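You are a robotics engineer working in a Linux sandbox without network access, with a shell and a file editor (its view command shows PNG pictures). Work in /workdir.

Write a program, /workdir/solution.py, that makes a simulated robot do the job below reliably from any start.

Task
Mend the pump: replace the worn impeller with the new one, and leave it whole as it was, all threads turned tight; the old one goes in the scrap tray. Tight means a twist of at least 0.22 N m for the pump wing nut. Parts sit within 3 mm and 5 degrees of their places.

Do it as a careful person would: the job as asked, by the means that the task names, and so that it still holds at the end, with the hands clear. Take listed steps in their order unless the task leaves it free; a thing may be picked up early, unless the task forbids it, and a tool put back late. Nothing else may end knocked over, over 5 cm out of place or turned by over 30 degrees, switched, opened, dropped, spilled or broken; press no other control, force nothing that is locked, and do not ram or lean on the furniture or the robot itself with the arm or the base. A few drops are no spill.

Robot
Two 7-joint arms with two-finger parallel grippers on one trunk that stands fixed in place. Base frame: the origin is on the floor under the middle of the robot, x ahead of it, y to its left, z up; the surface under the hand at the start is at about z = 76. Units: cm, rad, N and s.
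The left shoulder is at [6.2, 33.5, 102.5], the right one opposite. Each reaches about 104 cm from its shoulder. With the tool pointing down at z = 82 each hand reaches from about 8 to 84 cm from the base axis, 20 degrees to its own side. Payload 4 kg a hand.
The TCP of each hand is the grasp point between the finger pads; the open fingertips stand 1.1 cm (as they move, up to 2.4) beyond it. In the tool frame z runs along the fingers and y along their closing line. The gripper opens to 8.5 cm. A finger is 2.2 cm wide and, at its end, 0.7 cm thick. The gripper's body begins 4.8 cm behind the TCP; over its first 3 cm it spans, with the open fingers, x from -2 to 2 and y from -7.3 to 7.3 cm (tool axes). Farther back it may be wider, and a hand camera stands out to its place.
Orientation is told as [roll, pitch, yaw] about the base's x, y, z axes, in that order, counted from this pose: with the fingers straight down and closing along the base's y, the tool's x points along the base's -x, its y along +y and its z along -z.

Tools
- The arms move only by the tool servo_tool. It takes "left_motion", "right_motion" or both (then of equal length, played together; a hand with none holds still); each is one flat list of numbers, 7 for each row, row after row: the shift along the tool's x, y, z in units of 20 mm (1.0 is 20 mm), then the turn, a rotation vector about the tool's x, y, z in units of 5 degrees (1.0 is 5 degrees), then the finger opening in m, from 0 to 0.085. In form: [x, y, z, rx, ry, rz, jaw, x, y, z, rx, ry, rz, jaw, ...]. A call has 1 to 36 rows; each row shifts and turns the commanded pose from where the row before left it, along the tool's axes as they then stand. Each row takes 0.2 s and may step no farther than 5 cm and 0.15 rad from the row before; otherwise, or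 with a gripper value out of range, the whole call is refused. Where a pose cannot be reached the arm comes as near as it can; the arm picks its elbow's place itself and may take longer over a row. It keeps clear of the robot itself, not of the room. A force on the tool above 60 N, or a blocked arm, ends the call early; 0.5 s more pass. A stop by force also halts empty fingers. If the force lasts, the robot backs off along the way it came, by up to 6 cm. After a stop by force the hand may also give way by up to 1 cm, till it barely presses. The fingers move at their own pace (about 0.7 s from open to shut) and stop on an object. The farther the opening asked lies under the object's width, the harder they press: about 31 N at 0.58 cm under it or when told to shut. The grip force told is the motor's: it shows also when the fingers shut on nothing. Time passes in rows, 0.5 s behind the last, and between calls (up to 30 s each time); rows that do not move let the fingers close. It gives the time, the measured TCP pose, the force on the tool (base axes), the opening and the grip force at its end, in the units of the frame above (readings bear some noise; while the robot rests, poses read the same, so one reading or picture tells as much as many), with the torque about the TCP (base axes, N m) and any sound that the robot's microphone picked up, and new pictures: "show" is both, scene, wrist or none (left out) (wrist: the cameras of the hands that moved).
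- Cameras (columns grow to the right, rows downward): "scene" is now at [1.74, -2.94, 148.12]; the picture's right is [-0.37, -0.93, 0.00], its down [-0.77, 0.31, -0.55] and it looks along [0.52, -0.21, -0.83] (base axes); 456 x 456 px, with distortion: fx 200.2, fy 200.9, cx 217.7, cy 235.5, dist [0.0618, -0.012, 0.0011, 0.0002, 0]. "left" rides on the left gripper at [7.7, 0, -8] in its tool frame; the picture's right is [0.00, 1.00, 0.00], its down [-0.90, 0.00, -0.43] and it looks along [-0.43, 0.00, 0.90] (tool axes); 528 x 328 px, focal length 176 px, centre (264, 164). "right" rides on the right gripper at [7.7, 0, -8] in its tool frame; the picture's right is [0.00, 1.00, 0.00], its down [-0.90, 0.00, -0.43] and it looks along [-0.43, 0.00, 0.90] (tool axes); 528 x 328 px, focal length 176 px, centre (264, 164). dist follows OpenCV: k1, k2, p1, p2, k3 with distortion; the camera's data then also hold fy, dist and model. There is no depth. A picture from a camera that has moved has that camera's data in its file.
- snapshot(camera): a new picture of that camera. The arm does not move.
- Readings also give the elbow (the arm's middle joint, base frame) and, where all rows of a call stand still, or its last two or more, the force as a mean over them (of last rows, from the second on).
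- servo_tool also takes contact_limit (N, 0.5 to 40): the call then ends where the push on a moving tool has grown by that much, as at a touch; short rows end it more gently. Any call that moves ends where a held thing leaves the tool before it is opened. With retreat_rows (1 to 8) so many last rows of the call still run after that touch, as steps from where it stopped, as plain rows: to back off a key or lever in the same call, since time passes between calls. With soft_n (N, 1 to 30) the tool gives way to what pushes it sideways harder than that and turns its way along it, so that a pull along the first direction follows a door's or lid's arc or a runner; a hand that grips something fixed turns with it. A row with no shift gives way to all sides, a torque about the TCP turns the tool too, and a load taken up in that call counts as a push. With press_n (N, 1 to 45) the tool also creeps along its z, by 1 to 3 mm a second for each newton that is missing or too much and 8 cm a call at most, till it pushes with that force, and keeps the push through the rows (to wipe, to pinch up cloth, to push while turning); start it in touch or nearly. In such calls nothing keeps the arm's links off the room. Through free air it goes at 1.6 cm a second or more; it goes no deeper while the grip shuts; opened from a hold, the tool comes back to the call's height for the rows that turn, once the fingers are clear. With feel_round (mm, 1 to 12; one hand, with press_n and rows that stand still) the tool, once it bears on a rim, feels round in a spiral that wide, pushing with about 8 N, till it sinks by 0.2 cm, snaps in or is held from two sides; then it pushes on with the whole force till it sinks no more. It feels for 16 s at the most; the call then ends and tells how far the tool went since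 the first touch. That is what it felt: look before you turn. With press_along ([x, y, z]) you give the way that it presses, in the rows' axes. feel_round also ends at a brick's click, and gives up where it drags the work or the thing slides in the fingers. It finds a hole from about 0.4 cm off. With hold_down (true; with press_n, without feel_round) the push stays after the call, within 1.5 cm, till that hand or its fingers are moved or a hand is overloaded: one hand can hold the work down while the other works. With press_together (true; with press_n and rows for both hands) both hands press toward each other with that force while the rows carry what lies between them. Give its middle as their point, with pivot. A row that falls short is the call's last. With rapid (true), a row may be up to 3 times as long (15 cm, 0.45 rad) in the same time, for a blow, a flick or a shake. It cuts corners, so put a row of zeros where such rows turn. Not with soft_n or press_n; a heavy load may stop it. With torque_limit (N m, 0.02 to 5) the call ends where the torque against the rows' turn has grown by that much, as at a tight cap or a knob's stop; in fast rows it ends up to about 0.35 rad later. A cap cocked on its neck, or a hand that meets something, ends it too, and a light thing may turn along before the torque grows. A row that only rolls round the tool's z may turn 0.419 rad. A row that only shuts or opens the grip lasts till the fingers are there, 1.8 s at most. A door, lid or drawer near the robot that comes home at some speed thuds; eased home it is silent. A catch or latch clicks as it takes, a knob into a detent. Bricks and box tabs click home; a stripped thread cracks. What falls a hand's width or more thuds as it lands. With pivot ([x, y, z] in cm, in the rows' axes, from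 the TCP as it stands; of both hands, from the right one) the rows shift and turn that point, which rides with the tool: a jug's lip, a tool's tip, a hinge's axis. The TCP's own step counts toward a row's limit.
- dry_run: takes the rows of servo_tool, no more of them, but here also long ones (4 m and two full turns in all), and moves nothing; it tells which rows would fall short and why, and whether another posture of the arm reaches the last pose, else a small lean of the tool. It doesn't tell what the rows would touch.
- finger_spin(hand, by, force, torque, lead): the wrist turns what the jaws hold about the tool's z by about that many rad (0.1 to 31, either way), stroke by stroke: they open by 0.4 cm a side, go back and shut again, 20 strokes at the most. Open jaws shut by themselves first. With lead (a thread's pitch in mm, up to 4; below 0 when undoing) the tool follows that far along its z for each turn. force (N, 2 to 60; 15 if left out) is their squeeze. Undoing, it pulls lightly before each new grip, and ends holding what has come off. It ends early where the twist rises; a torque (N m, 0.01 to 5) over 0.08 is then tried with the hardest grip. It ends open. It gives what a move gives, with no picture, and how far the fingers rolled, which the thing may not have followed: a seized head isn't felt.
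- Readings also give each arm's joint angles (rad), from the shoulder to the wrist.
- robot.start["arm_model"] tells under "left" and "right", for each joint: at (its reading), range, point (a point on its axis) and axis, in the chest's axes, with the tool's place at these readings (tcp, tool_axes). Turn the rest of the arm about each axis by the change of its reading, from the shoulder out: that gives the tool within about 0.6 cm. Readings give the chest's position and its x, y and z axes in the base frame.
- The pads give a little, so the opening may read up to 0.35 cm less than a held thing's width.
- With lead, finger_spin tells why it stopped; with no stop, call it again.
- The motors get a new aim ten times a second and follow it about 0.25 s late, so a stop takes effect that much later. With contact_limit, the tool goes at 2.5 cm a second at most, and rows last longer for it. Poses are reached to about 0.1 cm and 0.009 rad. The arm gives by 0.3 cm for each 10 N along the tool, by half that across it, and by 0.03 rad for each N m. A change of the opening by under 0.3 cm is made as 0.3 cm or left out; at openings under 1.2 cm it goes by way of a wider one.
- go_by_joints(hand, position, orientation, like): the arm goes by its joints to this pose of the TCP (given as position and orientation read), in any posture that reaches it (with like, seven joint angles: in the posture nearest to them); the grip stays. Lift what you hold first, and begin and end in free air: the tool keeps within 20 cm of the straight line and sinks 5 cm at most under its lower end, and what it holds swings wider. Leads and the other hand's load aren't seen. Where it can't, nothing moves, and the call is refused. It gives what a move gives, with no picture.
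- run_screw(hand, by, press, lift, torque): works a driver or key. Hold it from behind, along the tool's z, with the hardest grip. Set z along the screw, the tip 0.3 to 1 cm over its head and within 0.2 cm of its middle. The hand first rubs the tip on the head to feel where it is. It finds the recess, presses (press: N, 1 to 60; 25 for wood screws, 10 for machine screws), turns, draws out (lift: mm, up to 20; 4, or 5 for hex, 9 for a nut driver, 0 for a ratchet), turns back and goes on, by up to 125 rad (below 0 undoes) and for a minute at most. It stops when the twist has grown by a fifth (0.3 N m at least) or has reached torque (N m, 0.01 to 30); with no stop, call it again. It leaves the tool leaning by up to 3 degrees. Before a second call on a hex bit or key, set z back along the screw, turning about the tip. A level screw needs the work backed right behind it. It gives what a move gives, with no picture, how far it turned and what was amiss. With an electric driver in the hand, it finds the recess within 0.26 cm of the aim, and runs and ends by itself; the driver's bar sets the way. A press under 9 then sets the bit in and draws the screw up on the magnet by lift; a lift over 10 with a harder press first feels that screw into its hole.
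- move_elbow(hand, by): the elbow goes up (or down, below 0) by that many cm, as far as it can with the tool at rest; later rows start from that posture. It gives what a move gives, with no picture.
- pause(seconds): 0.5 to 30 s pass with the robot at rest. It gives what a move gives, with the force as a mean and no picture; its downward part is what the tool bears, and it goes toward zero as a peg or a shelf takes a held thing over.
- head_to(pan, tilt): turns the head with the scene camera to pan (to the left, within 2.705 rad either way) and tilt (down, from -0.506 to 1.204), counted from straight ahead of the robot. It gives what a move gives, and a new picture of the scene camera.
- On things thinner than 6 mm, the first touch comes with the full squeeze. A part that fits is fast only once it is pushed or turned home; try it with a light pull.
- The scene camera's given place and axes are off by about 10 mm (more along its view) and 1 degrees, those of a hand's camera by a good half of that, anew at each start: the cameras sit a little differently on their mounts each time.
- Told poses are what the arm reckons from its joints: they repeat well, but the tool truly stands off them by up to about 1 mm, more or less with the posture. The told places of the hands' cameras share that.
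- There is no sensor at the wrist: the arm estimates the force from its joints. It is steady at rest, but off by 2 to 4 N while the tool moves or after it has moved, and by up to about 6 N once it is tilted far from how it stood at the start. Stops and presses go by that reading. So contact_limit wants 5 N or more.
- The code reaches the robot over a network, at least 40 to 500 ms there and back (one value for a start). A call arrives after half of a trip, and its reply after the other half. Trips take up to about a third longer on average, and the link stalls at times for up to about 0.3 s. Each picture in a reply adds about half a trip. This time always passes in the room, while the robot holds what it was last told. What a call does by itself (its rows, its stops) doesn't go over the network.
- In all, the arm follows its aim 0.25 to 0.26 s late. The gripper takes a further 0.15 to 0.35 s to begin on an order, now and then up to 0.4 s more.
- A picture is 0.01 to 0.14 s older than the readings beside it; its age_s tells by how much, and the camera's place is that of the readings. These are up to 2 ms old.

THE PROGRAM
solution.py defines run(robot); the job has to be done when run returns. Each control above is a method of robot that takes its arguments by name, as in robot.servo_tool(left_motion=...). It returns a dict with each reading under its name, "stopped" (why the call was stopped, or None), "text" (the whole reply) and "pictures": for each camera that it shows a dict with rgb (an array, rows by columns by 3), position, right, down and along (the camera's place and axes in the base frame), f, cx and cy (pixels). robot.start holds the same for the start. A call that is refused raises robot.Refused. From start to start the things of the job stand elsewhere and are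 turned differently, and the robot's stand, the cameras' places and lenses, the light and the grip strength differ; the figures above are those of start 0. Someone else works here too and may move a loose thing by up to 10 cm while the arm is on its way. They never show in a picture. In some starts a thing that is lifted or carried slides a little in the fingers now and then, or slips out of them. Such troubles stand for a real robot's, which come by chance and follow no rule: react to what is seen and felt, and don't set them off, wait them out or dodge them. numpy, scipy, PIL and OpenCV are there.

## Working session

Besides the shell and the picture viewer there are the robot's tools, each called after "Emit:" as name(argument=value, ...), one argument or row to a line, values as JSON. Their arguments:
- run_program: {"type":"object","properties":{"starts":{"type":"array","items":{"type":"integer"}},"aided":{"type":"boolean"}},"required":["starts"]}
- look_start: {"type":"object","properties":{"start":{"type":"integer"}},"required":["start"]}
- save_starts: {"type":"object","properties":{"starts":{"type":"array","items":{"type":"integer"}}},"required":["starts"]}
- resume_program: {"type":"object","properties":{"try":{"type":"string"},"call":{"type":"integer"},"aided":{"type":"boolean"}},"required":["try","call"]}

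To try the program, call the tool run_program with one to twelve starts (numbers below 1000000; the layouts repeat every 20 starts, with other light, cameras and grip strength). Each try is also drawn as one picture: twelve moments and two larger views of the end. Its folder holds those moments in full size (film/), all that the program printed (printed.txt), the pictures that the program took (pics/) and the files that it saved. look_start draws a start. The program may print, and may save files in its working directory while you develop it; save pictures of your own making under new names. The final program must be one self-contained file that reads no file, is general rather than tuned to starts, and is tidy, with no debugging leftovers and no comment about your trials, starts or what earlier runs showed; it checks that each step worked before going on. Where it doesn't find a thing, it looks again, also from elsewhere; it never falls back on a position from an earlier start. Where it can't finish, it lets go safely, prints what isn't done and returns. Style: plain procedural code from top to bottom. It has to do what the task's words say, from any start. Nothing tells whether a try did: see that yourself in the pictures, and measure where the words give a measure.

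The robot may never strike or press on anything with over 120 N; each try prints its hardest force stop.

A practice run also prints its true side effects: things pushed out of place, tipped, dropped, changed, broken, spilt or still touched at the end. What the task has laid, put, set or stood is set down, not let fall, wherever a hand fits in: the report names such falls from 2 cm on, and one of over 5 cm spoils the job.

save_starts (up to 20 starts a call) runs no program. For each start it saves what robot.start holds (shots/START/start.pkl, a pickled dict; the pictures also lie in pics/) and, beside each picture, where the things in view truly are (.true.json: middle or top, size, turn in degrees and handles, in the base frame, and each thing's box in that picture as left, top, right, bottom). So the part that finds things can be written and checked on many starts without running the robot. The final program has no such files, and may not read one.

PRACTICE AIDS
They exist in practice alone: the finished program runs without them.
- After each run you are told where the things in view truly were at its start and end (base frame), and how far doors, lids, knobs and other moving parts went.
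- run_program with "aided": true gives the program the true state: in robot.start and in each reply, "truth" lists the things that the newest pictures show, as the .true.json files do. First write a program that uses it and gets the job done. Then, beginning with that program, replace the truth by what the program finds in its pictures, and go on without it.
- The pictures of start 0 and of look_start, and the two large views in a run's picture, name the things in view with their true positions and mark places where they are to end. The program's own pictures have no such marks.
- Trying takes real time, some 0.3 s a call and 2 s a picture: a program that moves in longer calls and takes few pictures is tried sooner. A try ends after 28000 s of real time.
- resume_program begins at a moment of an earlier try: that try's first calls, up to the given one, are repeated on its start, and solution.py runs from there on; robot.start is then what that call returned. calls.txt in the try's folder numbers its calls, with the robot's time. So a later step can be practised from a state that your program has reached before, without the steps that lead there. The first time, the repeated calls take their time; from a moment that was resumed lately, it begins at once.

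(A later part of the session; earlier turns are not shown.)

```bash
cd /workdir; cat src/b_see.py
```

```text
# ---------------------------------------------------------------- seeing

def tool_pose(reading):
    angles = Rotation.from_euler('xyz', reading['right_orientation'])
    return np.array(reading['right_position'], float), angles.as_matrix() @ DOWN


def view_of(reading):
    """The hand camera's picture in a reply, with all that is needed to measure in it."""
    picture = reading['pictures']['right']
    tool = tool_pose(reading)
    axes = Rotation.from_matrix(np.c_[picture['right'], picture['down'], picture['along']])
    return dict(rgb=picture['rgb'].astype(np.float32), tool=tool, jaw=reading['right_width'],
                camera=(tool[0] + tool[1] @ CAMERA, axes.as_matrix()), focus=picture['f'],
                centre=np.array([picture['cx'], picture['cy']]), held=state.get('held'))


def camera_pose(view, mount=None):
    mount = state['mount'] if mount is None else mount
    return chain(view['camera'], (mount[:3], turn(mount[3:])))


def project(view, points, mount=None):
    position, axes = camera_pose(view, mount)
    seen = (points - position) @ axes
    return seen[..., :2] / np.maximum(seen[..., 2:], 0.5) * view['focus'] + view['centre']


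def sample(image, pixels):
    return map_coordinates(image, [pixels[..., 1], pixels[..., 0]], order=1, mode='nearest')


def shaded(view, part, blur):
    """A grey picture in which the part is brighter than what lies round it."""
    rgb = cv2.GaussianBlur(view['rgb'], (0, 0), blur)
    if part['shade'] is not None:
        return rgb @ np.float32(part['shade'])
    red, green, blue = rgb[..., 0], rgb[..., 1], rgb[..., 2]
    return 200 * (green - blue - np.maximum(0, red - 2 * green)) / (green + blue + 14)


def in_sight(view, points):
    """Which points lie in the picture and are not hidden by the fingers or by what they hold."""
    pixels = project(view, points)
    seen = np.all((pixels > 3) & (pixels < np.array(view['rgb'].shape[1::-1]) - 4), axis=-1)
    eye = place(inverse(view['tool']), camera_pose(view)[0])
    ray = place(inverse(view['tool']), points) - eye
    for x in np.linspace(-1.2, 1.2, 5):
        share = (x - eye[0]) / np.minimum(ray[..., 0], -1e-6)
        y, z = abs(eye[1] + share * ray[..., 1]), eye[2] + share * ray[..., 2]
        beside = y - view['jaw'] / 2
        finger = (beside > -0.12) & (beside < 2.5 - 0.55 * z) & (z < FINGERTIP + 0.12)
        seen &= ~((share < 1) & (finger | (z < -4)))
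    if view['held']:
        depth = view['held']['grip']
        passing = eye + ray * ((depth - eye[2]) / np.maximum(ray[..., 2:], 1e-6))
        behind = np.hypot(passing[..., 0], passing[..., 1]) < view['held']['radius'] + 0.4
        seen &= ~(behind & (eye[2] + ray[..., 2] > depth + 1.5))
    return seen


def silhouette(view, solids, pose):
    """Points on the outline of convex pieces, and the outline's normals in the picture."""
    hulls, points, normals, owners = [], [], [], []
    for number, corners in enumerate(solids):
        pixels = project(view, place(pose, corners))
        order = cv2.convexHull(pixels.astype(np.float32), returnPoints=False)[:, 0]
        side = np.roll(pixels[order], -1, axis=0) - pixels[order]
        out = np.c_[side[:, 1], -side[:, 0]] / (np.linalg.norm(side, axis=1)[:, None] + 1e-9)
        hulls.append((out, (out * pixels[order]).sum(1)))
        for a, b, normal in zip(corners[order], corners[np.roll(order, -1)], out):
            count = max(1, round(np.linalg.norm(b - a) / 0.16))
            points += [a + (b - a) * (k + 0.5) / count for k in range(count)]
            normals += [normal] * count
            owners += [number] * count
    points, normals, owners = np.array(points), np.array(normals), np.array(owners)
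    pixels = project(view, place(pose, points))
    free = np.ones(len(points), bool)
    for number, (out, offset) in enumerate(hulls):
        free &= (owners == number) | ((pixels @ out.T - offset).max(1) > 0.5)
    return points[free], normals[free]


def contour(view, part, pose):
    """The part's edge points, in its own frame, and their outward normals in the picture."""
    if 'solids' in part:
        return silhouette(view, part['solids'], pose)
    edges = part['edges']
    eye = place(inverse(pose), camera_pose(view)[0])
    points, out = edges[:, :3].copy(), edges[:, 3:6]
    facing = ((eye - points) * out).sum(1) > 0
    points[facing, 2] = edges[facing, 6]
    useful = np.isfinite(points[:, 2])
    points, out = points[useful], out[useful]
    pixels, along, outside = (project(view, place(pose, points + 0.01 * step))
                              for step in (0, np.cross(UP, out), out))
    normals = (along - pixels)[:, ::-1] * [1, -1]
    normals *= np.sign((normals * (outside - pixels)).sum(1))[:, None]
    return points, normals / (np.linalg.norm(normals, axis=1)[:, None] + 1e-9)


def match_edges(view, part, pose, reach):
    """For each edge point in sight, the edge in the picture within reach pixels of it.

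    Gives the points, the pixels found, the normals, and whether each edge is a clear one.
    """
    points, normals = contour(view, part, pose)
    seen = in_sight(view, place(pose, points))
    points, normals = points[seen], normals[seen]
    pixels = project(view, place(pose, points))
    steps = np.arange(-reach - 1.5, reach + 1.51, 0.5)
    profile = sample(shaded(view, part, 0.6), pixels[:, None] + steps[:, None] * normals[:, None])
    drop, steps = profile[:, :-2] - profile[:, 2:], steps[1:-1]
    best = 1 + np.argmax((drop * np.exp(-0.5 * (steps / reach) ** 2))[:, 1:-1], axis=1)
    before, peak, after = (drop[np.arange(len(best)), best + k] for k in (-1, 0, 1))
    fine = np.clip(0.5 * (before - after) / np.minimum(before - 2 * peak + after, -1e-6), -1, 1)
    return points, pixels + (steps[best] + 0.5 * fine)[:, None] * normals, normals, peak > 2.5


def misfit(view, pose, matches, mount=None):
    points, pixels, normals, clear = matches
    return ((project(view, place(pose, points), mount) - pixels) * normals).sum(1)[clear]


def rough(part):
    """The part without its fine details, which mislead a fit that is still far off."""
    return dict(part, edges=part['outline']) if 'outline' in part else part


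def refine(view, part, pose, give):
    """Fit the part's edges to the picture; gives the pose and the share of edges that agree.

    give tells how far the pose may be off: three shifts and three turns, in the tool's axes.
    """
    axes, give = view['tool'][1], np.array(give)

    def moved(change):
        return pose[0] + axes @ change[:3], turn(axes @ change[3:]) @ pose[1]

    change = np.zeros(6)
    for reach in (5, 3, 2, 1.5, 1.5):
        matches = match_edges(view, rough(part) if reach > 2 else part, moved(change), reach)
        if matches[3].sum() < 16:
            return pose, 0.0
        for _ in range(4):
            errors = misfit(view, moved(change), matches)
            slope = np.array([misfit(view, moved(change + 1e-4 * step), matches) - errors
                              for step in np.eye(6)]).T / 1e-4
            weighted = slope.T / (1 + (errors / (reach / 4)) ** 2)
            change -= np.linalg.solve(weighted @ slope + np.diag(give ** -2.0),
                                      weighted @ errors + change / give ** 2)
    matches = match_edges(view, part, moved(change), 2.5)
    return moved(change), np.sum(abs(misfit(view, moved(change), matches)) < 0.8) / max(40, len(matches[0]))


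def sweep(view, part, pose, span, swing):
    """The best of all poses up to span cm aside of this one and up to swing rad round from it."""
    pixel = np.linalg.norm(camera_pose(view)[0] - pose[0]) / view['focus']
    step = max(1.5 * pixel, span / 10)
    image = shaded(view, part, 0.6 * step / pixel)
    slopes = [cv2.Sobel(image, -1, *order) * step / pixel / 8 for order in ((1, 0), (0, 1))]
    line = step * np.arange(-np.ceil(span / step), np.ceil(span / step) + 1)
    shifts = np.array([[x, y, 0] for x in line for y in line])
    count = 2 * int(np.ceil(swing * max(part['radius'], 1.7) / step / 2)) + 1
    best = (-np.inf, pose)
    for angle in swing * (np.arange(count) * 2 + 1 - count) / count:
        turned = pose[0], spin(angle) @ pose[1]
        points, normals = contour(view, rough(part), turned)
        points = place(turned, points) + shifts[:, None]
        pixels = project(view, points)
        drop = -sum(sample(slope, pixels) * normal for slope, normal in zip(slopes, normals.T))
        seen = in_sight(view, points)
        scores = (seen * drop / (abs(drop) + 8)).sum(1) / (seen.sum(1) + 0.2 * len(normals))
        if scores.max() > best[0]:
            best = scores.max(), (pose[0] + shifts[scores.argmax()], turned[1])
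    return best[1]


def level_grid(centre, half, step):
    line = np.arange(-half, half + step / 2, step)
    return centre + np.stack(np.meshgrid(line, line, [0.0]), axis=-1)[:, :, 0]


def blobs(view, part, centre, span, count=3):
    """The places up to span cm from centre that look most like the part, by size and colour."""
    radius = part['radius']
    step = min(0.5, radius / 4)
    grid = level_grid(centre + part['middle'] * UP, span + 2 * radius, step)
    seen = in_sight(view, grid).astype(np.float32)
    image = sample(shaded(view, part, 0.7), project(view, grid)) * seen
    distance = np.linalg.norm(level_grid(np.zeros(3), 2 * radius, step), axis=-1) / radius
    means = []
    for mask in (distance < 0.9, (distance > 1.15) & (distance < 1.15 + 1 / max(radius, 1.2))):
        mask = mask.astype(np.float32) / mask.sum()
        share = cv2.filter2D(seen, -1, mask)
        means.append(np.where(share > 0.4, cv2.filter2D(image, -1, mask) / (share + 1e-6), np.nan))
    score = np.nan_to_num(means[0] - means[1])
    score[np.linalg.norm((grid - centre)[..., :2], axis=-1) > span] = 0
    found = []
    while len(found) < count and score.max() > 12:
        point = grid.reshape(-1, 3)[score.argmax()]
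        found.append(point - part['middle'] * UP)
        score[np.linalg.norm(grid - point, axis=-1) < max(radius, 2)] = 0
    return found


# How far off a guess may be: for an upright part, before the camera is calibrated, in the hand.
STANDING = (2, 2, 0.08, 0.004, 0.004, 1)
UNSURE = (2, 2, 2, 0.02, 0.02, 1)
HELD = (0.5, 0.1, 0.3, 0.02, 0.06, 0.3)
GOOD = 0.5                                   # the share of agreeing edges that tells a true fit


def fit(view, part, guess, span, swing, give=STANDING):
    return refine(view, part, sweep(view, part, guess, span, swing), give)


def spot(view, part, guess, span):
    """The pose of the upright part up to span cm from the guessed one, or None."""
    give = STANDING if state['calibrated'] else UNSURE
    best, quality = fit(view, part, guess, 0.8, 0.15, give)
    for point in blobs(view, part, guess[0], span):
        if quality < 0.75:
            pose, share = fit(view, part, (point, guess[1]), 0.4 + 0.2 * part['radius'],
                              part['period'] / 2, give)
            if share > quality + 0.05:
                best, quality = pose, share
    note('spot', view, part, best, quality)
    return best if quality > GOOD else None
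```

```bash
cd /workdir; cat src/c_move.py; cat src/z_dev.py
```

```text
# ---------------------------------------------------------------- moving
# The wrist serves hand yaws from about -5.4 to 0.2. Nuts are turned between LOW and HIGH.

MID_YAW = -2.6
HIGH = -1.2
LOW = HIGH - PI
CARRY = 21.0                                 # the TCP's height over the bench that clears the pump


def tool():
    return tool_pose(state['reading'])


def hand_yaw(pose):
    return wrap(yaw_of((pose[0], pose[1] @ DOWN)), 2 * PI, MID_YAW)


def hand_at(point, z, yaw, lean=(0, 0, 0)):
    return np.array([point[0], point[1], z]), turn(lean) @ spin(yaw) @ DOWN


def raised(pose, by):
    return pose[0] + by * UP, pose[1]


def row(shift=(0, 0, 0), rotation=(0, 0, 0), jaw=None):
    jaw = state['jaw'] if jaw is None else jaw
    return [*(np.array(shift) / 2), *(np.array(rotation) / np.radians(5)), jaw / 100]


def rows_between(start, end, step=4.0, jaw=None):
    """Rows for a straight move, with the yaw kept within the wrist's range."""
    yaws = np.array([hand_yaw(start), hand_yaw(end)])
    leans = np.array([Rotation.from_matrix(pose[1] @ DOWN @ spin(-yaw)).as_rotvec()
                      for pose, yaw in zip((start, end), yaws)])
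    turning = np.hypot(yaws[1] - yaws[0], np.linalg.norm(leans[1] - leans[0]))
    count = int(np.ceil(max(np.linalg.norm(end[0] - start[0]) / step, turning / 0.135, 1)))
    rows, last = [], start
    for share in np.arange(1, count + 1) / count:
        mix = np.array([1 - share, share])
        point = mix @ np.array([start[0], end[0]])
        pose = hand_at(point, point[2], mix @ yaws, mix @ leans)
        shift, rotation = chain(inverse(last), pose)
        rows.append(row(shift, Rotation.from_matrix(rotation).as_rotvec(), jaw))
        last = pose
    return rows


def roll_rows(angle, sink=0.0, jaw=None, step=0.4):
    """Rows that change the hand's yaw by angle, turning about the tool's axis."""
    count = int(np.ceil(abs(angle) / step)) or 1
    return [row((0, 0, sink / count), (0, 0, -angle / count), jaw)] * count


def play(rows, look=False, **options):
    """Run rows on the right arm; tells whether a contact or torque limit ended them."""
    for first in range(0, len(rows), 36):
        part = rows[first:first + 36]
        show = 'wrist' if look and first + 36 >= len(rows) else 'none'
        reading = state['robot'].servo_tool(
            right_motion=[float(value) for values in part for value in values], show=show, **options)
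        state.update(reading=reading, jaw=part[-1][6] * 100)
        stopped = reading['stopped'] or ''
        if 'left the tool' in stopped:
            raise Slipped
        if 'asked' in stopped:
            return True
        if stopped or 'out of reach' in reading['text']:
            raise Trouble('the arm could not follow: ' + (stopped or 'out of reach'))
    return False


def go(*poses, step=4.0, jaw=None, **options):
    """Move through the poses, starting from where the tool is measured to be."""
    rows = []
    for start, end in zip((tool(),) + poses, poses):
        rows += rows_between(start, end, step, jaw)
    return play(rows, **options)


def travel(pose, jaw=None):
    """Rise clear of the pump, cross over, and stop at the pose or above it at that height."""
    here = tool()
    height = state['bench'] + CARRY
    go(raised(here, max(0, height - here[0][2])), raised(pose, max(0, height - pose[0][2])), jaw=jaw)


def settle(pose):
    """Go to the pose and correct what is left, in free air."""
    for _ in range(4):
        go(pose)
        shift, rotation = chain(inverse(pose), tool())
        if np.hypot(*shift[:2]) < 0.035 and Rotation.from_matrix(rotation).magnitude() < 0.007:
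            break


def sink(pose, jaw=None):
    """Go down to the pose, wary of what may be in the way; tells whether it got there."""
    for limit in (8, 12):
        if not go(pose, step=0.5, jaw=jaw, contact_limit=limit):
            return True
    return tool()[0][2] < pose[0][2] + 0.25


def bear_down(pose):
    """Lower the held part until it bears; gives the height left over the pose where it should."""
    for limit in (5, 7):
        before = tool()[0][2]
        go(raised(pose, -0.45), step=0.2, contact_limit=limit)
        gap = tool()[0][2] - pose[0][2]
        if gap < 0.3 or before - tool()[0][2] < 0.15:
            break
    return gap


def set_jaw(opening):
    play([row(jaw=opening)] * 2)
    return state['reading']['right_width']


def look():
    play([row()], look=True)
    return view_of(state['reading'])


def ease_arm(point, z):
    """Take the posture with the elbow up that leaves the wrist its widest range of yaw."""
    try:
        state['reading'] = state['robot'].go_by_joints(
            hand='right', position=[float(point[0]), float(point[1]), float(z)],
            orientation=[0.0, 0.0, -PI / 2], like=[-0.1, 0.4, -0.4, 1.2, 0.15, 1.55, 1.2])
    except state['robot'].Refused:
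        travel(hand_at(point, z, -PI / 2))


def park_left_hand():
    reading = state['reading']
    axes = Rotation.from_euler('xyz', reading['left_orientation']).as_matrix() @ DOWN
    shift = axes.T @ (np.array([38, 40, 112]) - reading['left_position'])
    count = int(np.ceil(np.linalg.norm(shift) / 4)) or 1
    state['reading'] = state['robot'].servo_tool(
        left_motion=[float(value) for value in row(shift / count, jaw=8.5)] * count)




# ---- development only
import pickle, traceback
np.set_printoptions(precision=2, suppress=True, linewidth=200)
LOG, SHOTS, NOTES = [], [], []
def say(*a, quiet=False):
    line = '%d %s' % (state['reading']['t'], ' '.join(str(x) for x in a)); LOG.append(line)
def note(tag, view, part, pose, quality):
    NOTES.append(dict(tag=tag, shot=len(SHOTS) - 1, part=part['name'], pose=pose, quality=quality, mount=state['mount'].copy()))
    say('  ', tag, '#%d' % (len(SHOTS) - 1), part['name'], pose[0], round(np.degrees(yaw_of(pose)), 1), round(np.degrees(tilt_of(pose)), 1), 'q%.2f' % quality)
_look, _run = look, run
def look():
    v = _look(); r = state['reading']
    SHOTS.append(dict(tag='', cam='right', pic=r['pictures']['right'], held=state['held'] and state['held']['name'], mount=state['mount'].copy(), r={k: x for k, x in r.items() if k not in ('pictures', 'text')}))
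    return v
class Spy:
    def __init__(s, robot): s.robot = robot; s.n = 0
    def __getattr__(s, k):
        f = getattr(s.robot, k)
        if k in ('start', 'Refused'): return f
        def g(**kw):
            r = f(**kw); s.n += 1
            heard = [l for l in r['text'].split('\n') if 'heard' in l]
            if 'right_position' in r:
                LOG.append('      c%d t%d %s %s F%s T%s w%s q%s %s %s' % (s.n, r['t'], r['right_position'], r['right_orientation'], np.round(r['right_force']).astype(int), r['right_wrist_torque'][2], r['right_width'], np.round(r['right_joint angles'], 1)[[0, 2, 6]], (r['stopped'] or '')[:75], heard or ''))
            return r
        return g
def run(robot):
    try: _run(Spy(robot))
    except Exception: LOG.append(traceback.format_exc()); print(traceback.format_exc()[-600:])
    open('log.txt', 'w').write('\n'.join(LOG)); pickle.dump(SHOTS, open('shots.pkl', 'wb')); pickle.dump(NOTES, open('notes.pkl', 'wb'))
```

```bash
cd /workdir; cat src/d_job.py
```

```text
# ---------------------------------------------------------------- finding things

FAR = 61.0                                   # beyond this x the upright hand gets near the wall's fittings


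def look_down(point, height, yaw):
    """A view of the point from above; with a part in the hand, from beside it."""
    if state['held']:
        point = point - spin(yaw) @ DOWN @ [CAMERA[0] + 1, 0, 0]
    travel(hand_at([min(point[0], FAR), point[1]], state['bench'] + height, yaw))
    return look()


def find(part, guess, yaw, height=CARRY + 1):
    """The part's pose: it is looked for round the guess, then all over the bench."""
    lookouts = [(guess[0], height, yaw, 13), (guess[0], height + 10, -PI / 2, 18)]
    for side in (-PI / 2, -3 * PI / 2):
        for y in sorted((-45, -25, -5, 15), key=lambda y: abs(y - guess[0][1])):
            lookouts.append((np.array([51, y, guess[0][2]]), height + 6, side, 24))
    for point, height, yaw, span in lookouts:
        pose = spot(look_down(point, height, yaw), part, (point, guess[1]), span)
        if pose:
            return pose[0], spin(wrap(yaw_of(pose), part['period'], yaw_of(guess)))
    raise Trouble(f"the {part['name']} is nowhere to be seen")


def on_pump(height, along=0.0):
    """The pose at that height over the bench, so far along the line of the studs."""
    return chain(state['pump'], (np.array([along, 0, height]), np.eye(3)))


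def pump_yaw(offset=PI / 2, middle=-PI):
    return wrap(yaw_of(state['pump']) + offset, PI, middle)


def find_pump(top, yaw, height=CARRY + 1):
    """Measure anew where the pump stands, by its top: the cover or the open housing."""
    for _ in range(3):
        guess = on_pump(RIM)
        pose = find(top, guess, yaw, height)
        state['pump'] = standing(pose[0], state['bench'], yaw_of(pose))
        if apart(pose[0], guess[0]) < 1.5:
            break


def fit_mount(sightings, cover):
    """The camera's true seat on the hand and the cover's pose that best explain all views."""
    def errors(values):
        pose = standing(values[6:], values[8], values[9])
        return np.concatenate([misfit(view, pose, matches, values[:6]) for view, matches in sightings]
                              + [values[:6] / [0.5, 0.5, 1.2, 0.015, 0.015, 0.015],
                                 [(values[8] - BENCH - RIM) / 0.02]])

    result = least_squares(errors, np.r_[state['mount'], cover[0], yaw_of(cover)], loss='soft_l1', f_scale=0.3)
    values = result.x
    return values[:6], standing(values[6:], values[8], values[9]), np.median(abs(result.fun))


def calibrate():
    """Find the pump, and learn from several views of its cover how the camera truly sits."""
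    cover = standing([50, -22], BENCH + RIM)
    for _ in range(4):
        state['mount'] = np.zeros(6)
        cover = find(COVER, cover, -PI / 2, 32)
        cover = find(COVER, standing(cover[0], BENCH + RIM, yaw_of(cover)), -PI / 2, 26)
        sightings = []
        for x, y, z, yaw, lean in ((0, 0, 26, -PI / 2, 0), (-3, 3, 21, -0.3, 0), (3, 3, 21, -PI / 2, 0),
                                   (-4, -3, 21, -PI, 0), (0, -2, 22, -PI, 0.3), (0, 2, 22, -PI, -0.3),
                                   (-3, -3, 21, -3 * PI / 2, 0)):
            travel(hand_at(cover[0] + [x, y, 0], BENCH + z, yaw, (lean, 0, 0)))
            view = look()
            pose, quality = fit(view, COVER, cover, 1.2, 0.1, UNSURE)
            note('cal', view, COVER, pose, quality)
            if quality > GOOD:
                sightings.append((view, match_edges(view, COVER, pose, 1.5)))
                state['mount'], cover, error = fit_mount(sightings, cover)
        if len(sightings) >= 5 and error < 0.35:
            state.update(calibrated=True, pump=standing(cover[0], state['bench'], yaw_of(cover)))
            say('mount', state['mount'], error, len(sightings))
            return
    raise Trouble('the pump could not be measured')


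def survey():
    """Map where the bench round the pump is bare."""
    view = look_down(state['pump'][0] + [3, 0, 0], 33, -0.1)
    grid = level_grid(state['pump'][0], 45, 0.5)
    red, green, blue = (sample(view['rgb'][..., k], project(view, grid)) + 1 for k in range(3))
    wood = (red > 1.05 * green) & (red < 1.65 * green) & (green > 1.2 * blue) & in_sight(view, grid)
    wood = cv2.medianBlur(wood.astype(np.uint8), 5)
    state['bare'] = grid, 0.5 * cv2.distanceTransform(wood, cv2.DIST_L2, 5)
    return view


def free_place(room):
    """A bare place near the pump with so much room round it; it then counts as taken."""
    grid, clearance = state['bare']
    offset = (grid - state['pump'][0])[..., :2]
    distance = np.linalg.norm(offset, axis=-1)
    cost = (distance + abs(offset[..., 0] + 2) + 20 * np.maximum(0, room - clearance)
            + 20 * np.maximum(0, 11 + room - distance) + 20 * np.maximum(0, grid[..., 0] - FAR + 4))
    point = grid.reshape(-1, 3)[cost.argmin()]
    state['bare'] = grid, np.minimum(clearance, np.linalg.norm(grid - point, axis=-1) - room + 3)
    return point


def clear_yaw(point, yaws):
    """Of these hand yaws the one that keeps the camera clear of the pump and the wall."""
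    def cost(yaw):
        camera = point + spin(yaw) @ DOWN @ CAMERA
        return (10 * max(0, 16 - apart(camera, state['pump'][0])) + 5 * max(0, camera[0] - FAR - 3)
                + abs(yaw - MID_YAW))
    return min(yaws, key=cost)


# ---------------------------------------------------------------- handling parts
# A hold is the pose of the held part in the tool's frame.

def check_grip(part):
    if not part['width'] - 0.3 < state['reading']['right_width'] < part['width'] + 0.6:
        raise Slipped


def see_hold(part, hold):
    """Measure anew how the part sits in the fingers."""
    view = look()
    check_grip(part)
    pose, quality = fit(view, part, chain(view['tool'], hold), 1.0, 0.25, HELD)
    note('held', view, part, pose, quality)
    return chain(inverse(view['tool']), pose) if quality > 0.35 and part is not WORN else hold


def let_go(part):
    """Open the fingers and rise straight off the part."""
    state['held'] = None
    set_jaw(part['opening'])
    go(raised(tool(), 4))


def grasp(part, pose, yaw):
    """Take the upright part, with a last look from close by; gives the hold."""
    def grip():
        return hand_at(pose[0], pose[0][2] + part['grip'], yaw)

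    travel(grip(), part['opening'])
    for height, span in ((4, 3), (0, 0.5)):
        if not sink(raised(grip(), height)):
            raise Slipped
        if part is not WORN:
            seen = spot(look(), part, pose, span)
            if not seen or apart(seen[0], pose[0]) > span:
                raise Slipped
            if height:
                yaw += wrap(yaw_of(seen) - yaw_of(pose), part['period'])
                pose = standing(seen[0], pose[0][2], yaw_of(seen))
                settle(raised(grip(), height))
    set_jaw(0)
    check_grip(part)
    hold = chain(inverse(tool()), pose)
    state['held'] = part
    go(raised(grip(), 4), step=1)
    return see_hold(part, hold)


def fetch(part):
    """Pick the part up from wherever it now lies on the bench; gives the hold."""
    places = state['places'][part['name']]
    pose = find(part, places[0], clear_yaw(places[0][0], (-PI / 2, -PI, -3 * PI / 2)))
    pose = standing(pose[0], state['bench'], yaw_of(pose))
    places.sort(key=lambda known: apart(known[0], pose[0]))
    places[0] = pose
    across = yaw_of(pose) + (PI / 2 if part is COVER else 0)
    yaws = [yaw for yaw in across + part['period'] * np.arange(-12, 7) if -5.0 < yaw < 0]
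    return grasp(part, pose, clear_yaw(pose[0], yaws))


def hand_for(part, hold, target, yaw):
    """The hand's pose, near this yaw, that puts the held part at the target."""
    hand = chain(target, inverse(hold))
    more = wrap(hand_yaw(hand), part['period'], yaw) - hand_yaw(hand)
    return chain((target[0], spin(more) @ target[1]), inverse(hold))


def park(part, hold):
    """Stand the held part on a bare place of the bench."""
    for _ in range(3):
        point = free_place(part['radius'] + 5)
        yaw = clear_yaw(point, (-PI, -PI / 2, -3 * PI / 2))
        target = standing(point, state['bench'], yaw_of(chain(hand_at(point, 0, yaw), hold)))
        travel(hand_for(part, hold, target, yaw))
        if sink(raised(hand_for(part, hold, target, yaw), 2.5)):
            hold = see_hold(part, hold)
            if bear_down(hand_for(part, hold, target, yaw)) < 0.8:
                state['places'][part['name']].append(target)
                let_go(part)
                return
    raise Trouble(f"there is no room for the {part['name']}")


def seat(part, hold, height, hover):
    """Lower the held part onto the pump until it sits at that height, and let go of it."""
    nudges = [(0, 0, 0), (0, 0, 0), (1, 0, 0), (-1, 0, 0), (0, 1, 0), (0, -1, 0), (0, 0, 1), (0, 0, -1)]
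    for attempt, (x, y, angle) in enumerate(nudges * 2):
        if attempt % 2 == 0:
            find_pump(HOUSING, pump_yaw(), CARRY + 3)
        size = 0.1 * (1 + attempt // len(nudges))
        target = chain(on_pump(height), standing([x * size, y * size], 0, angle * size * part['slack']))
        if attempt % 2 == 0:
            travel(hand_for(part, hold, target, pump_yaw()))
        go(raised(hand_for(part, hold, target, pump_yaw()), hover), step=2)
        hold = see_hold(part, hold)
        hand = hand_for(part, hold, target, pump_yaw())
        settle(raised(hand, hover))
        gap = bear_down(hand)
        say('seat', part['name'], attempt, round(gap, 2))
        if gap < 0.6:
            let_go(part)
            return
        go(raised(tool(), hover - gap), step=1)
    raise Trouble(f"the {part['name']} does not go into its place")


def until_done(step, *arguments):
    """Repeat a step that gives False or loses its part."""
    for _ in range(6):
        try:
            if step(*arguments):
                return
        except Slipped:
            say('SLIPPED', step.__name__, state['reading']['right_position'], state['reading']['right_width'])
            state['held'] = None
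            set_jaw(max(state['jaw'], 4.4))
    raise Trouble(step.__name__.replace('_', ' ') + ' failed again and again')


# ---------------------------------------------------------------- the nuts

CLEAR = 4.4                                  # the opening that passes round a nut's wings
TWIST = 0.42                                 # N m read at the wrist: safely above the 0.22 asked for


def nut_on(side):
    """Look at the stud on that side; gives the yaw of the nut on it, or None."""
    find_pump(COVER, pump_yaw())
    view = view_of(state['reading'])
    pose, quality = fit(view, NUT, on_pump(PLATE + 0.2, side * STUD), 0.2, PI / 2, (0.1, 0.1, 0.4, 0.004, 0.004, 1))
    note('nut on', view, NUT, pose, quality)
    return yaw_of(pose) if quality > 0.35 else None


def comes_free():
    """Pull lightly on the nut in the fingers: a nut on its thread does not follow."""
    start = tool()
    for pull, least in ((0.25, 0.1), (0.3, 0.36)):
        play([row((0, 0, -pull)), row(), row()])
        say(' pull', round(tool()[0][2] - start[0][2], 2), state['reading']['right_force'][2], quiet=True)
        if tool()[0][2] - start[0][2] < least:
            return False
    return True


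def take_off_nut(side):
    wings = nut_on(side)
    if wings is None:
        return True
    stud = on_pump(PLATE, side * STUD)[0]
    yaw = wrap(wings, PI, MID_YAW - 0.9)
    travel(hand_at(stud, stud[2], yaw), CLEAR)
    if not sink(hand_at(stud, stud[2] + 2.7, yaw)):
        return False
    for stroke in range(24):
        grip = hand_at(stud, stud[2] + 2.7 + min(0.4, 0.04 * stroke), yaw)
        play(rows_between(tool(), grip) + [row(jaw=0)] * 2 + roll_rows(HIGH - yaw, -0.05, jaw=0))
        check_grip(NUT)
        if stroke >= 8 and comes_free():
            say('free after', stroke + 1)
            state['held'] = NUT
            go(raised(tool(), 3), step=1)
            park(NUT, see_hold(NUT, (np.array([0, 0, 2.5]), DOWN)))
            return True
        play([row(jaw=CLEAR)] * 2 + roll_rows(-PI, jaw=CLEAR))
        yaw = LOW
    raise Trouble('a wing nut does not come off')


def start_nut(side, hold):
    """Set the held nut on the stud and turn it until its thread has caught."""
    nudges = [(0, 0), (0, 0), (1, 0), (-1, 0), (0, 1), (0, -1), (2, 0), (-2, 0), (0, 2), (0, -2)]
    for attempt, nudge in enumerate(nudges):
        if attempt % 2 == 0:
            find_pump(COVER, pump_yaw(), CARRY + 1)
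        point = on_pump(0, side * STUD)[0] + 0.12 * np.r_[nudge, 0]
        target = standing(point, state['bench'] + STUD_TOP - 0.2, yaw_of(chain(hand_at(point, 0, -0.5), hold)))
        travel(hand_for(NUT, hold, target, -0.5))
        go(raised(hand_for(NUT, hold, target, -0.5), 1.2), step=2)
        hold = see_hold(NUT, hold)
        target = standing(point, target[0][2], yaw_of(chain(hand_at(point, 0, -0.5), hold)))
        hand = hand_for(NUT, hold, target, -0.5)
        settle(raised(hand, 1.2))
        gap = bear_down(hand)
        see_hold(NUT, hold)
        say('start', attempt, round(gap, 2), hold[0])
        if abs(gap) < 0.5:
            count = int(np.ceil((hand_yaw(tool()) - LOW) / 0.14))
            rotation = tool()[1].T @ UP * (LOW - hand_yaw(tool())) / count
            play([row(rotation=rotation)] * count, press_n=4, pivot=[float(v) for v in hold[0]])
            check_grip(NUT)
            play([row((0, 0, -0.12))])
            if not comes_free():
                state['held'] = None
                return
        go(raised(tool(), 1.5), step=1)
    raise Trouble('a wing nut does not catch its thread')


def twist():
    play([row()] * 3)
    return state['reading']['right_wrist_torque'][2]


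def tighten(side):
    """Run the nut down, half a turn a stroke, until the wrist feels it tight."""
    stud = on_pump(PLATE, side * STUD)[0]
    for stroke in range(24):
        play([row(jaw=CLEAR)] * 2 + roll_rows(HIGH - hand_yaw(tool()), jaw=CLEAR))
        play(rows_between(tool(), hand_at(stud, stud[2] + 2.75, HIGH)) + [row(jaw=0)] * 2)
        check_grip(NUT)
        idle = state['reading']['right_wrist_torque'][2]
        limited = play(roll_rows(-PI, 0.05, step=0.2), torque_limit=0.4)
        say(' stroke', stroke, limited, idle, state['reading']['right_wrist_torque'][2], state['reading']['right_width'], round(hand_yaw(tool()), 2), quiet=not limited)
        if limited:
            for _ in range(8):
                felt = twist() - idle
                say('  felt', round(felt, 2), state['reading']['right_width'])
                if felt >= TWIST:
                    set_jaw(CLEAR)
                    say('  open', twist())
                    go(raised(tool(), 4))
                    return
                play(roll_rows(-0.1))
            play(roll_rows(LOW - hand_yaw(tool())), torque_limit=0.4)
    raise Trouble('a wing nut does not get tight')


def put_on_nut(side):
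    start_nut(side, fetch(NUT))
    state['places'][NUT['name']].pop(0)
    tighten(side)
    return nut_on(side) is not None


# ---------------------------------------------------------------- the job

def take_off_cover():
    find_pump(COVER, pump_yaw())
    park(COVER, grasp(COVER, on_pump(RIM), pump_yaw()))
    return True


def scrap_worn_impeller():
    find_pump(HOUSING, pump_yaw())
    hold = grasp(WORN, on_pump(SEAT), pump_yaw())
    for _ in range(4):
        tray = find(TRAY, state['places'][TRAY['name']][0], -PI / 2)
        state['places'][TRAY['name']][0] = tray
        point = tray[0] - 0.8 * tray[1][0, 0] * tray[1][:, 0]
        yaw = clear_yaw(point, (-0.05, -PI / 2, -PI, -3 * PI / 2))
        lean = np.clip((point[0] - FAR) / 30, 0, 0.35)
        hand = hand_at(point, 0, yaw, (0, -lean, 0))
        floor = state['bench'] + 0.4 + WORN['radius'] * np.sin(lean)
        hand = np.r_[point[:2], floor] - hand[1] @ hold[0], hand[1]
        travel(hand_at([min(hand[0][0], FAR), hand[0][1]], 0, yaw, (0, -lean, 0)))
        travel(hand)
        if sink(raised(hand, 4)):
            view = look()
            check_grip(WORN)
            seen, quality = fit(view, TRAY, tray, 1.0, 0.1)
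            note('tray', view, TRAY, seen, quality)
            if quality > 0.4 and apart(seen[0], tray[0]) < 0.7 and bear_down(hand) < 1.0:
                let_go(WORN)
                look()
                travel(hand_at([min(hand[0][0], FAR), hand[0][1]], 0, yaw, (0, -lean, 0)))
                return True
    raise Trouble('the worn impeller could not be set down in the tray')


def put_in_new_impeller():
    seat(NEW, fetch(NEW), SEAT, 2.8)
    find_pump(HOUSING, pump_yaw())
    view = view_of(state['reading'])
    pose, quality = fit(view, NEW, on_pump(SEAT), 0.3, PI / 6, (1, 1, 1, 0.01, 0.01, 1))
    note('seated', view, NEW, pose, quality)
    return True


def put_on_cover():
    seat(COVER, fetch(COVER), RIM, 1.9)
    return True


def rest():
    travel(tool())
    ease_arm(state['pump'][0] - [5, 5, 0], state['bench'] + 28)


def run(robot):
    state.update(robot=robot, reading=robot.start, jaw=8.5, held=None, bench=BENCH, calibrated=False,
                 places={part['name']: [] for part in (NUT, COVER, NEW, TRAY)})
    try:
        park_left_hand()
        ease_arm([46, -26], 112)
        calibrate()
        view = survey()
        for part in (TRAY, NEW):
            guess = standing(state['pump'][0], state['bench'])
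            state['places'][part['name']].append(spot(view, part, guess, 35) or find(part, guess, -PI / 2))
        for side in (1, -1):
            until_done(take_off_nut, side)
            rest()
        until_done(take_off_cover)
        until_done(scrap_worn_impeller)
        rest()
        until_done(put_in_new_impeller)
        until_done(put_on_cover)
        for side in (1, -1):
            rest()
            until_done(put_on_nut, side)
        rest()
        print('The pump is mended.')
    except Trouble as trouble:
        print('Not done:', trouble)
```

```bash
cd /workdir; cat dev/h.py; cat dev/ev.py
```

```text
# offline harness
import pickle,time,sys
src=''.join(open('/workdir/src/'+f).read() for f in ('a_head.py','b_see.py'))
exec(src)
np.set_printoptions(precision=2,suppress=True,linewidth=170)
def load(run):
    out=[]
    for x in pickle.load(open(f'/workdir/runs/{run}/shots.pkl','rb')):
        if x['cam']!='right': out.append(None); continue
        r=x['r'] if 'right_position' in x['r'] else {**r,**x['r']}
        v=view_of({**r,'pictures':{'right':x['pic']}}); v['truth']=r.get('truth',[]); v['tag']=x['tag']; out.append(v)
    return out
def true(v,name,near=None):
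    ts=[t for t in v['truth'] if name in t['name'] and 'centre' in t]
    if not ts: return None
    t=min(ts,key=lambda t:np.linalg.norm(t['centre']-(v['tool'][0] if near is None else near)))
    c=np.array(t['centre'][:2]); y=np.radians(t['yaw'])
    if name=='sump': return standing(c-spin(y)[:2,1]*1.3,89.5,y)
    return standing(c,t['foot_top_z'][0],y)
def err(p,t,part): return np.r_[p[0]-t[0],np.degrees(wrap(yaw_of(p)-yaw_of(t),part['period'])),np.degrees(tilt_of(p))]
def draw(v,part,pose,sc=3,half=70):
    pts,n=contour(v,part,pose); w=place(pose,pts); uv=project(v,w); s=in_sight(v,w); c=uv.mean(0)
    M=np.array([[sc,0,sc*(half-c[0])],[0,sc,sc*(half-c[1])]]); im=cv2.warpAffine(v['rgb'],M,(int(2*half*sc),)*2,flags=cv2.INTER_CUBIC)
    im=np.clip(im,0,255).astype(np.uint8)[...,::-1].copy()
    for q,k in zip(uv@M[:,:2].T+M[:,2],s): cv2.circle(im,tuple(int(round(a)) for a in q),1,(255,255,0) if k else (0,0,255),-1)
    return im
def sheet(ims,cols,f='/workdir/dev/a.png'):
    H=max(i.shape[0] for i in ims);W=max(i.shape[1] for i in ims)
    ims=[cv2.copyMakeBorder(i,0,H-i.shape[0],0,W-i.shape[1],0) for i in ims]
    while len(ims)%cols: ims.append(np.zeros_like(ims[0]))
    cv2.imwrite(f,np.vstack([np.hstack(ims[r:r+cols]) for r in range(0,len(ims),cols)]))
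exec(open('/workdir/dev/h.py').read())
import glob
P={p['name']:p for p in (COVER,HOUSING,NEW,WORN,TRAY,NUT)}; TN={'cover':'cover','pump':'sump','new impeller':'new','worn impeller':'worn','scrap tray':'tray','wing nut':'nut'}
def load2(run):
    V=load(run); S=pickle.load(open(f'/workdir/runs/{run}/shots.pkl','rb'))
    for v,s in zip(V,S): v['held']=P.get(s['held']); v['mount']=s['mount']; v['r']=s['r']
    return V,pickle.load(open(f'/workdir/runs/{run}/notes.pkl','rb'))
if __name__=='__main__' and len(sys.argv)>1:
    G={}
    for d in sorted(glob.glob(f'/workdir/runs/{sys.argv[1]}_*')):
        V,N=load2(d.split('/')[-1])
        for n in N:
            v=V[n['shot']]; t=true(v,TN[n['part']],n['pose'][0])
            if t is None or n['tag']=='cal': continue
            e=err(n['pose'],t,P[n['part']]); e[:2]=(v['tool'][1].T@np.r_[e[:2],0])[:2]
            G.setdefault((n['tag'],n['part']),[]).append((np.r_[e,n['quality']],d[-2:].strip('t')+'#%d'%n['shot']))
    for k,l in G.items():
        a=np.array([x for x,_ in l]); print(k,len(a),'med',np.median(a,0),'max',abs(a[:,:5]).max(0),'minq %.2f'%a[:,5].min())
        for x,w in l:
            if np.hypot(*x[:2])>0.22 or x[5]<0.5: print('     ',w,x)
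```

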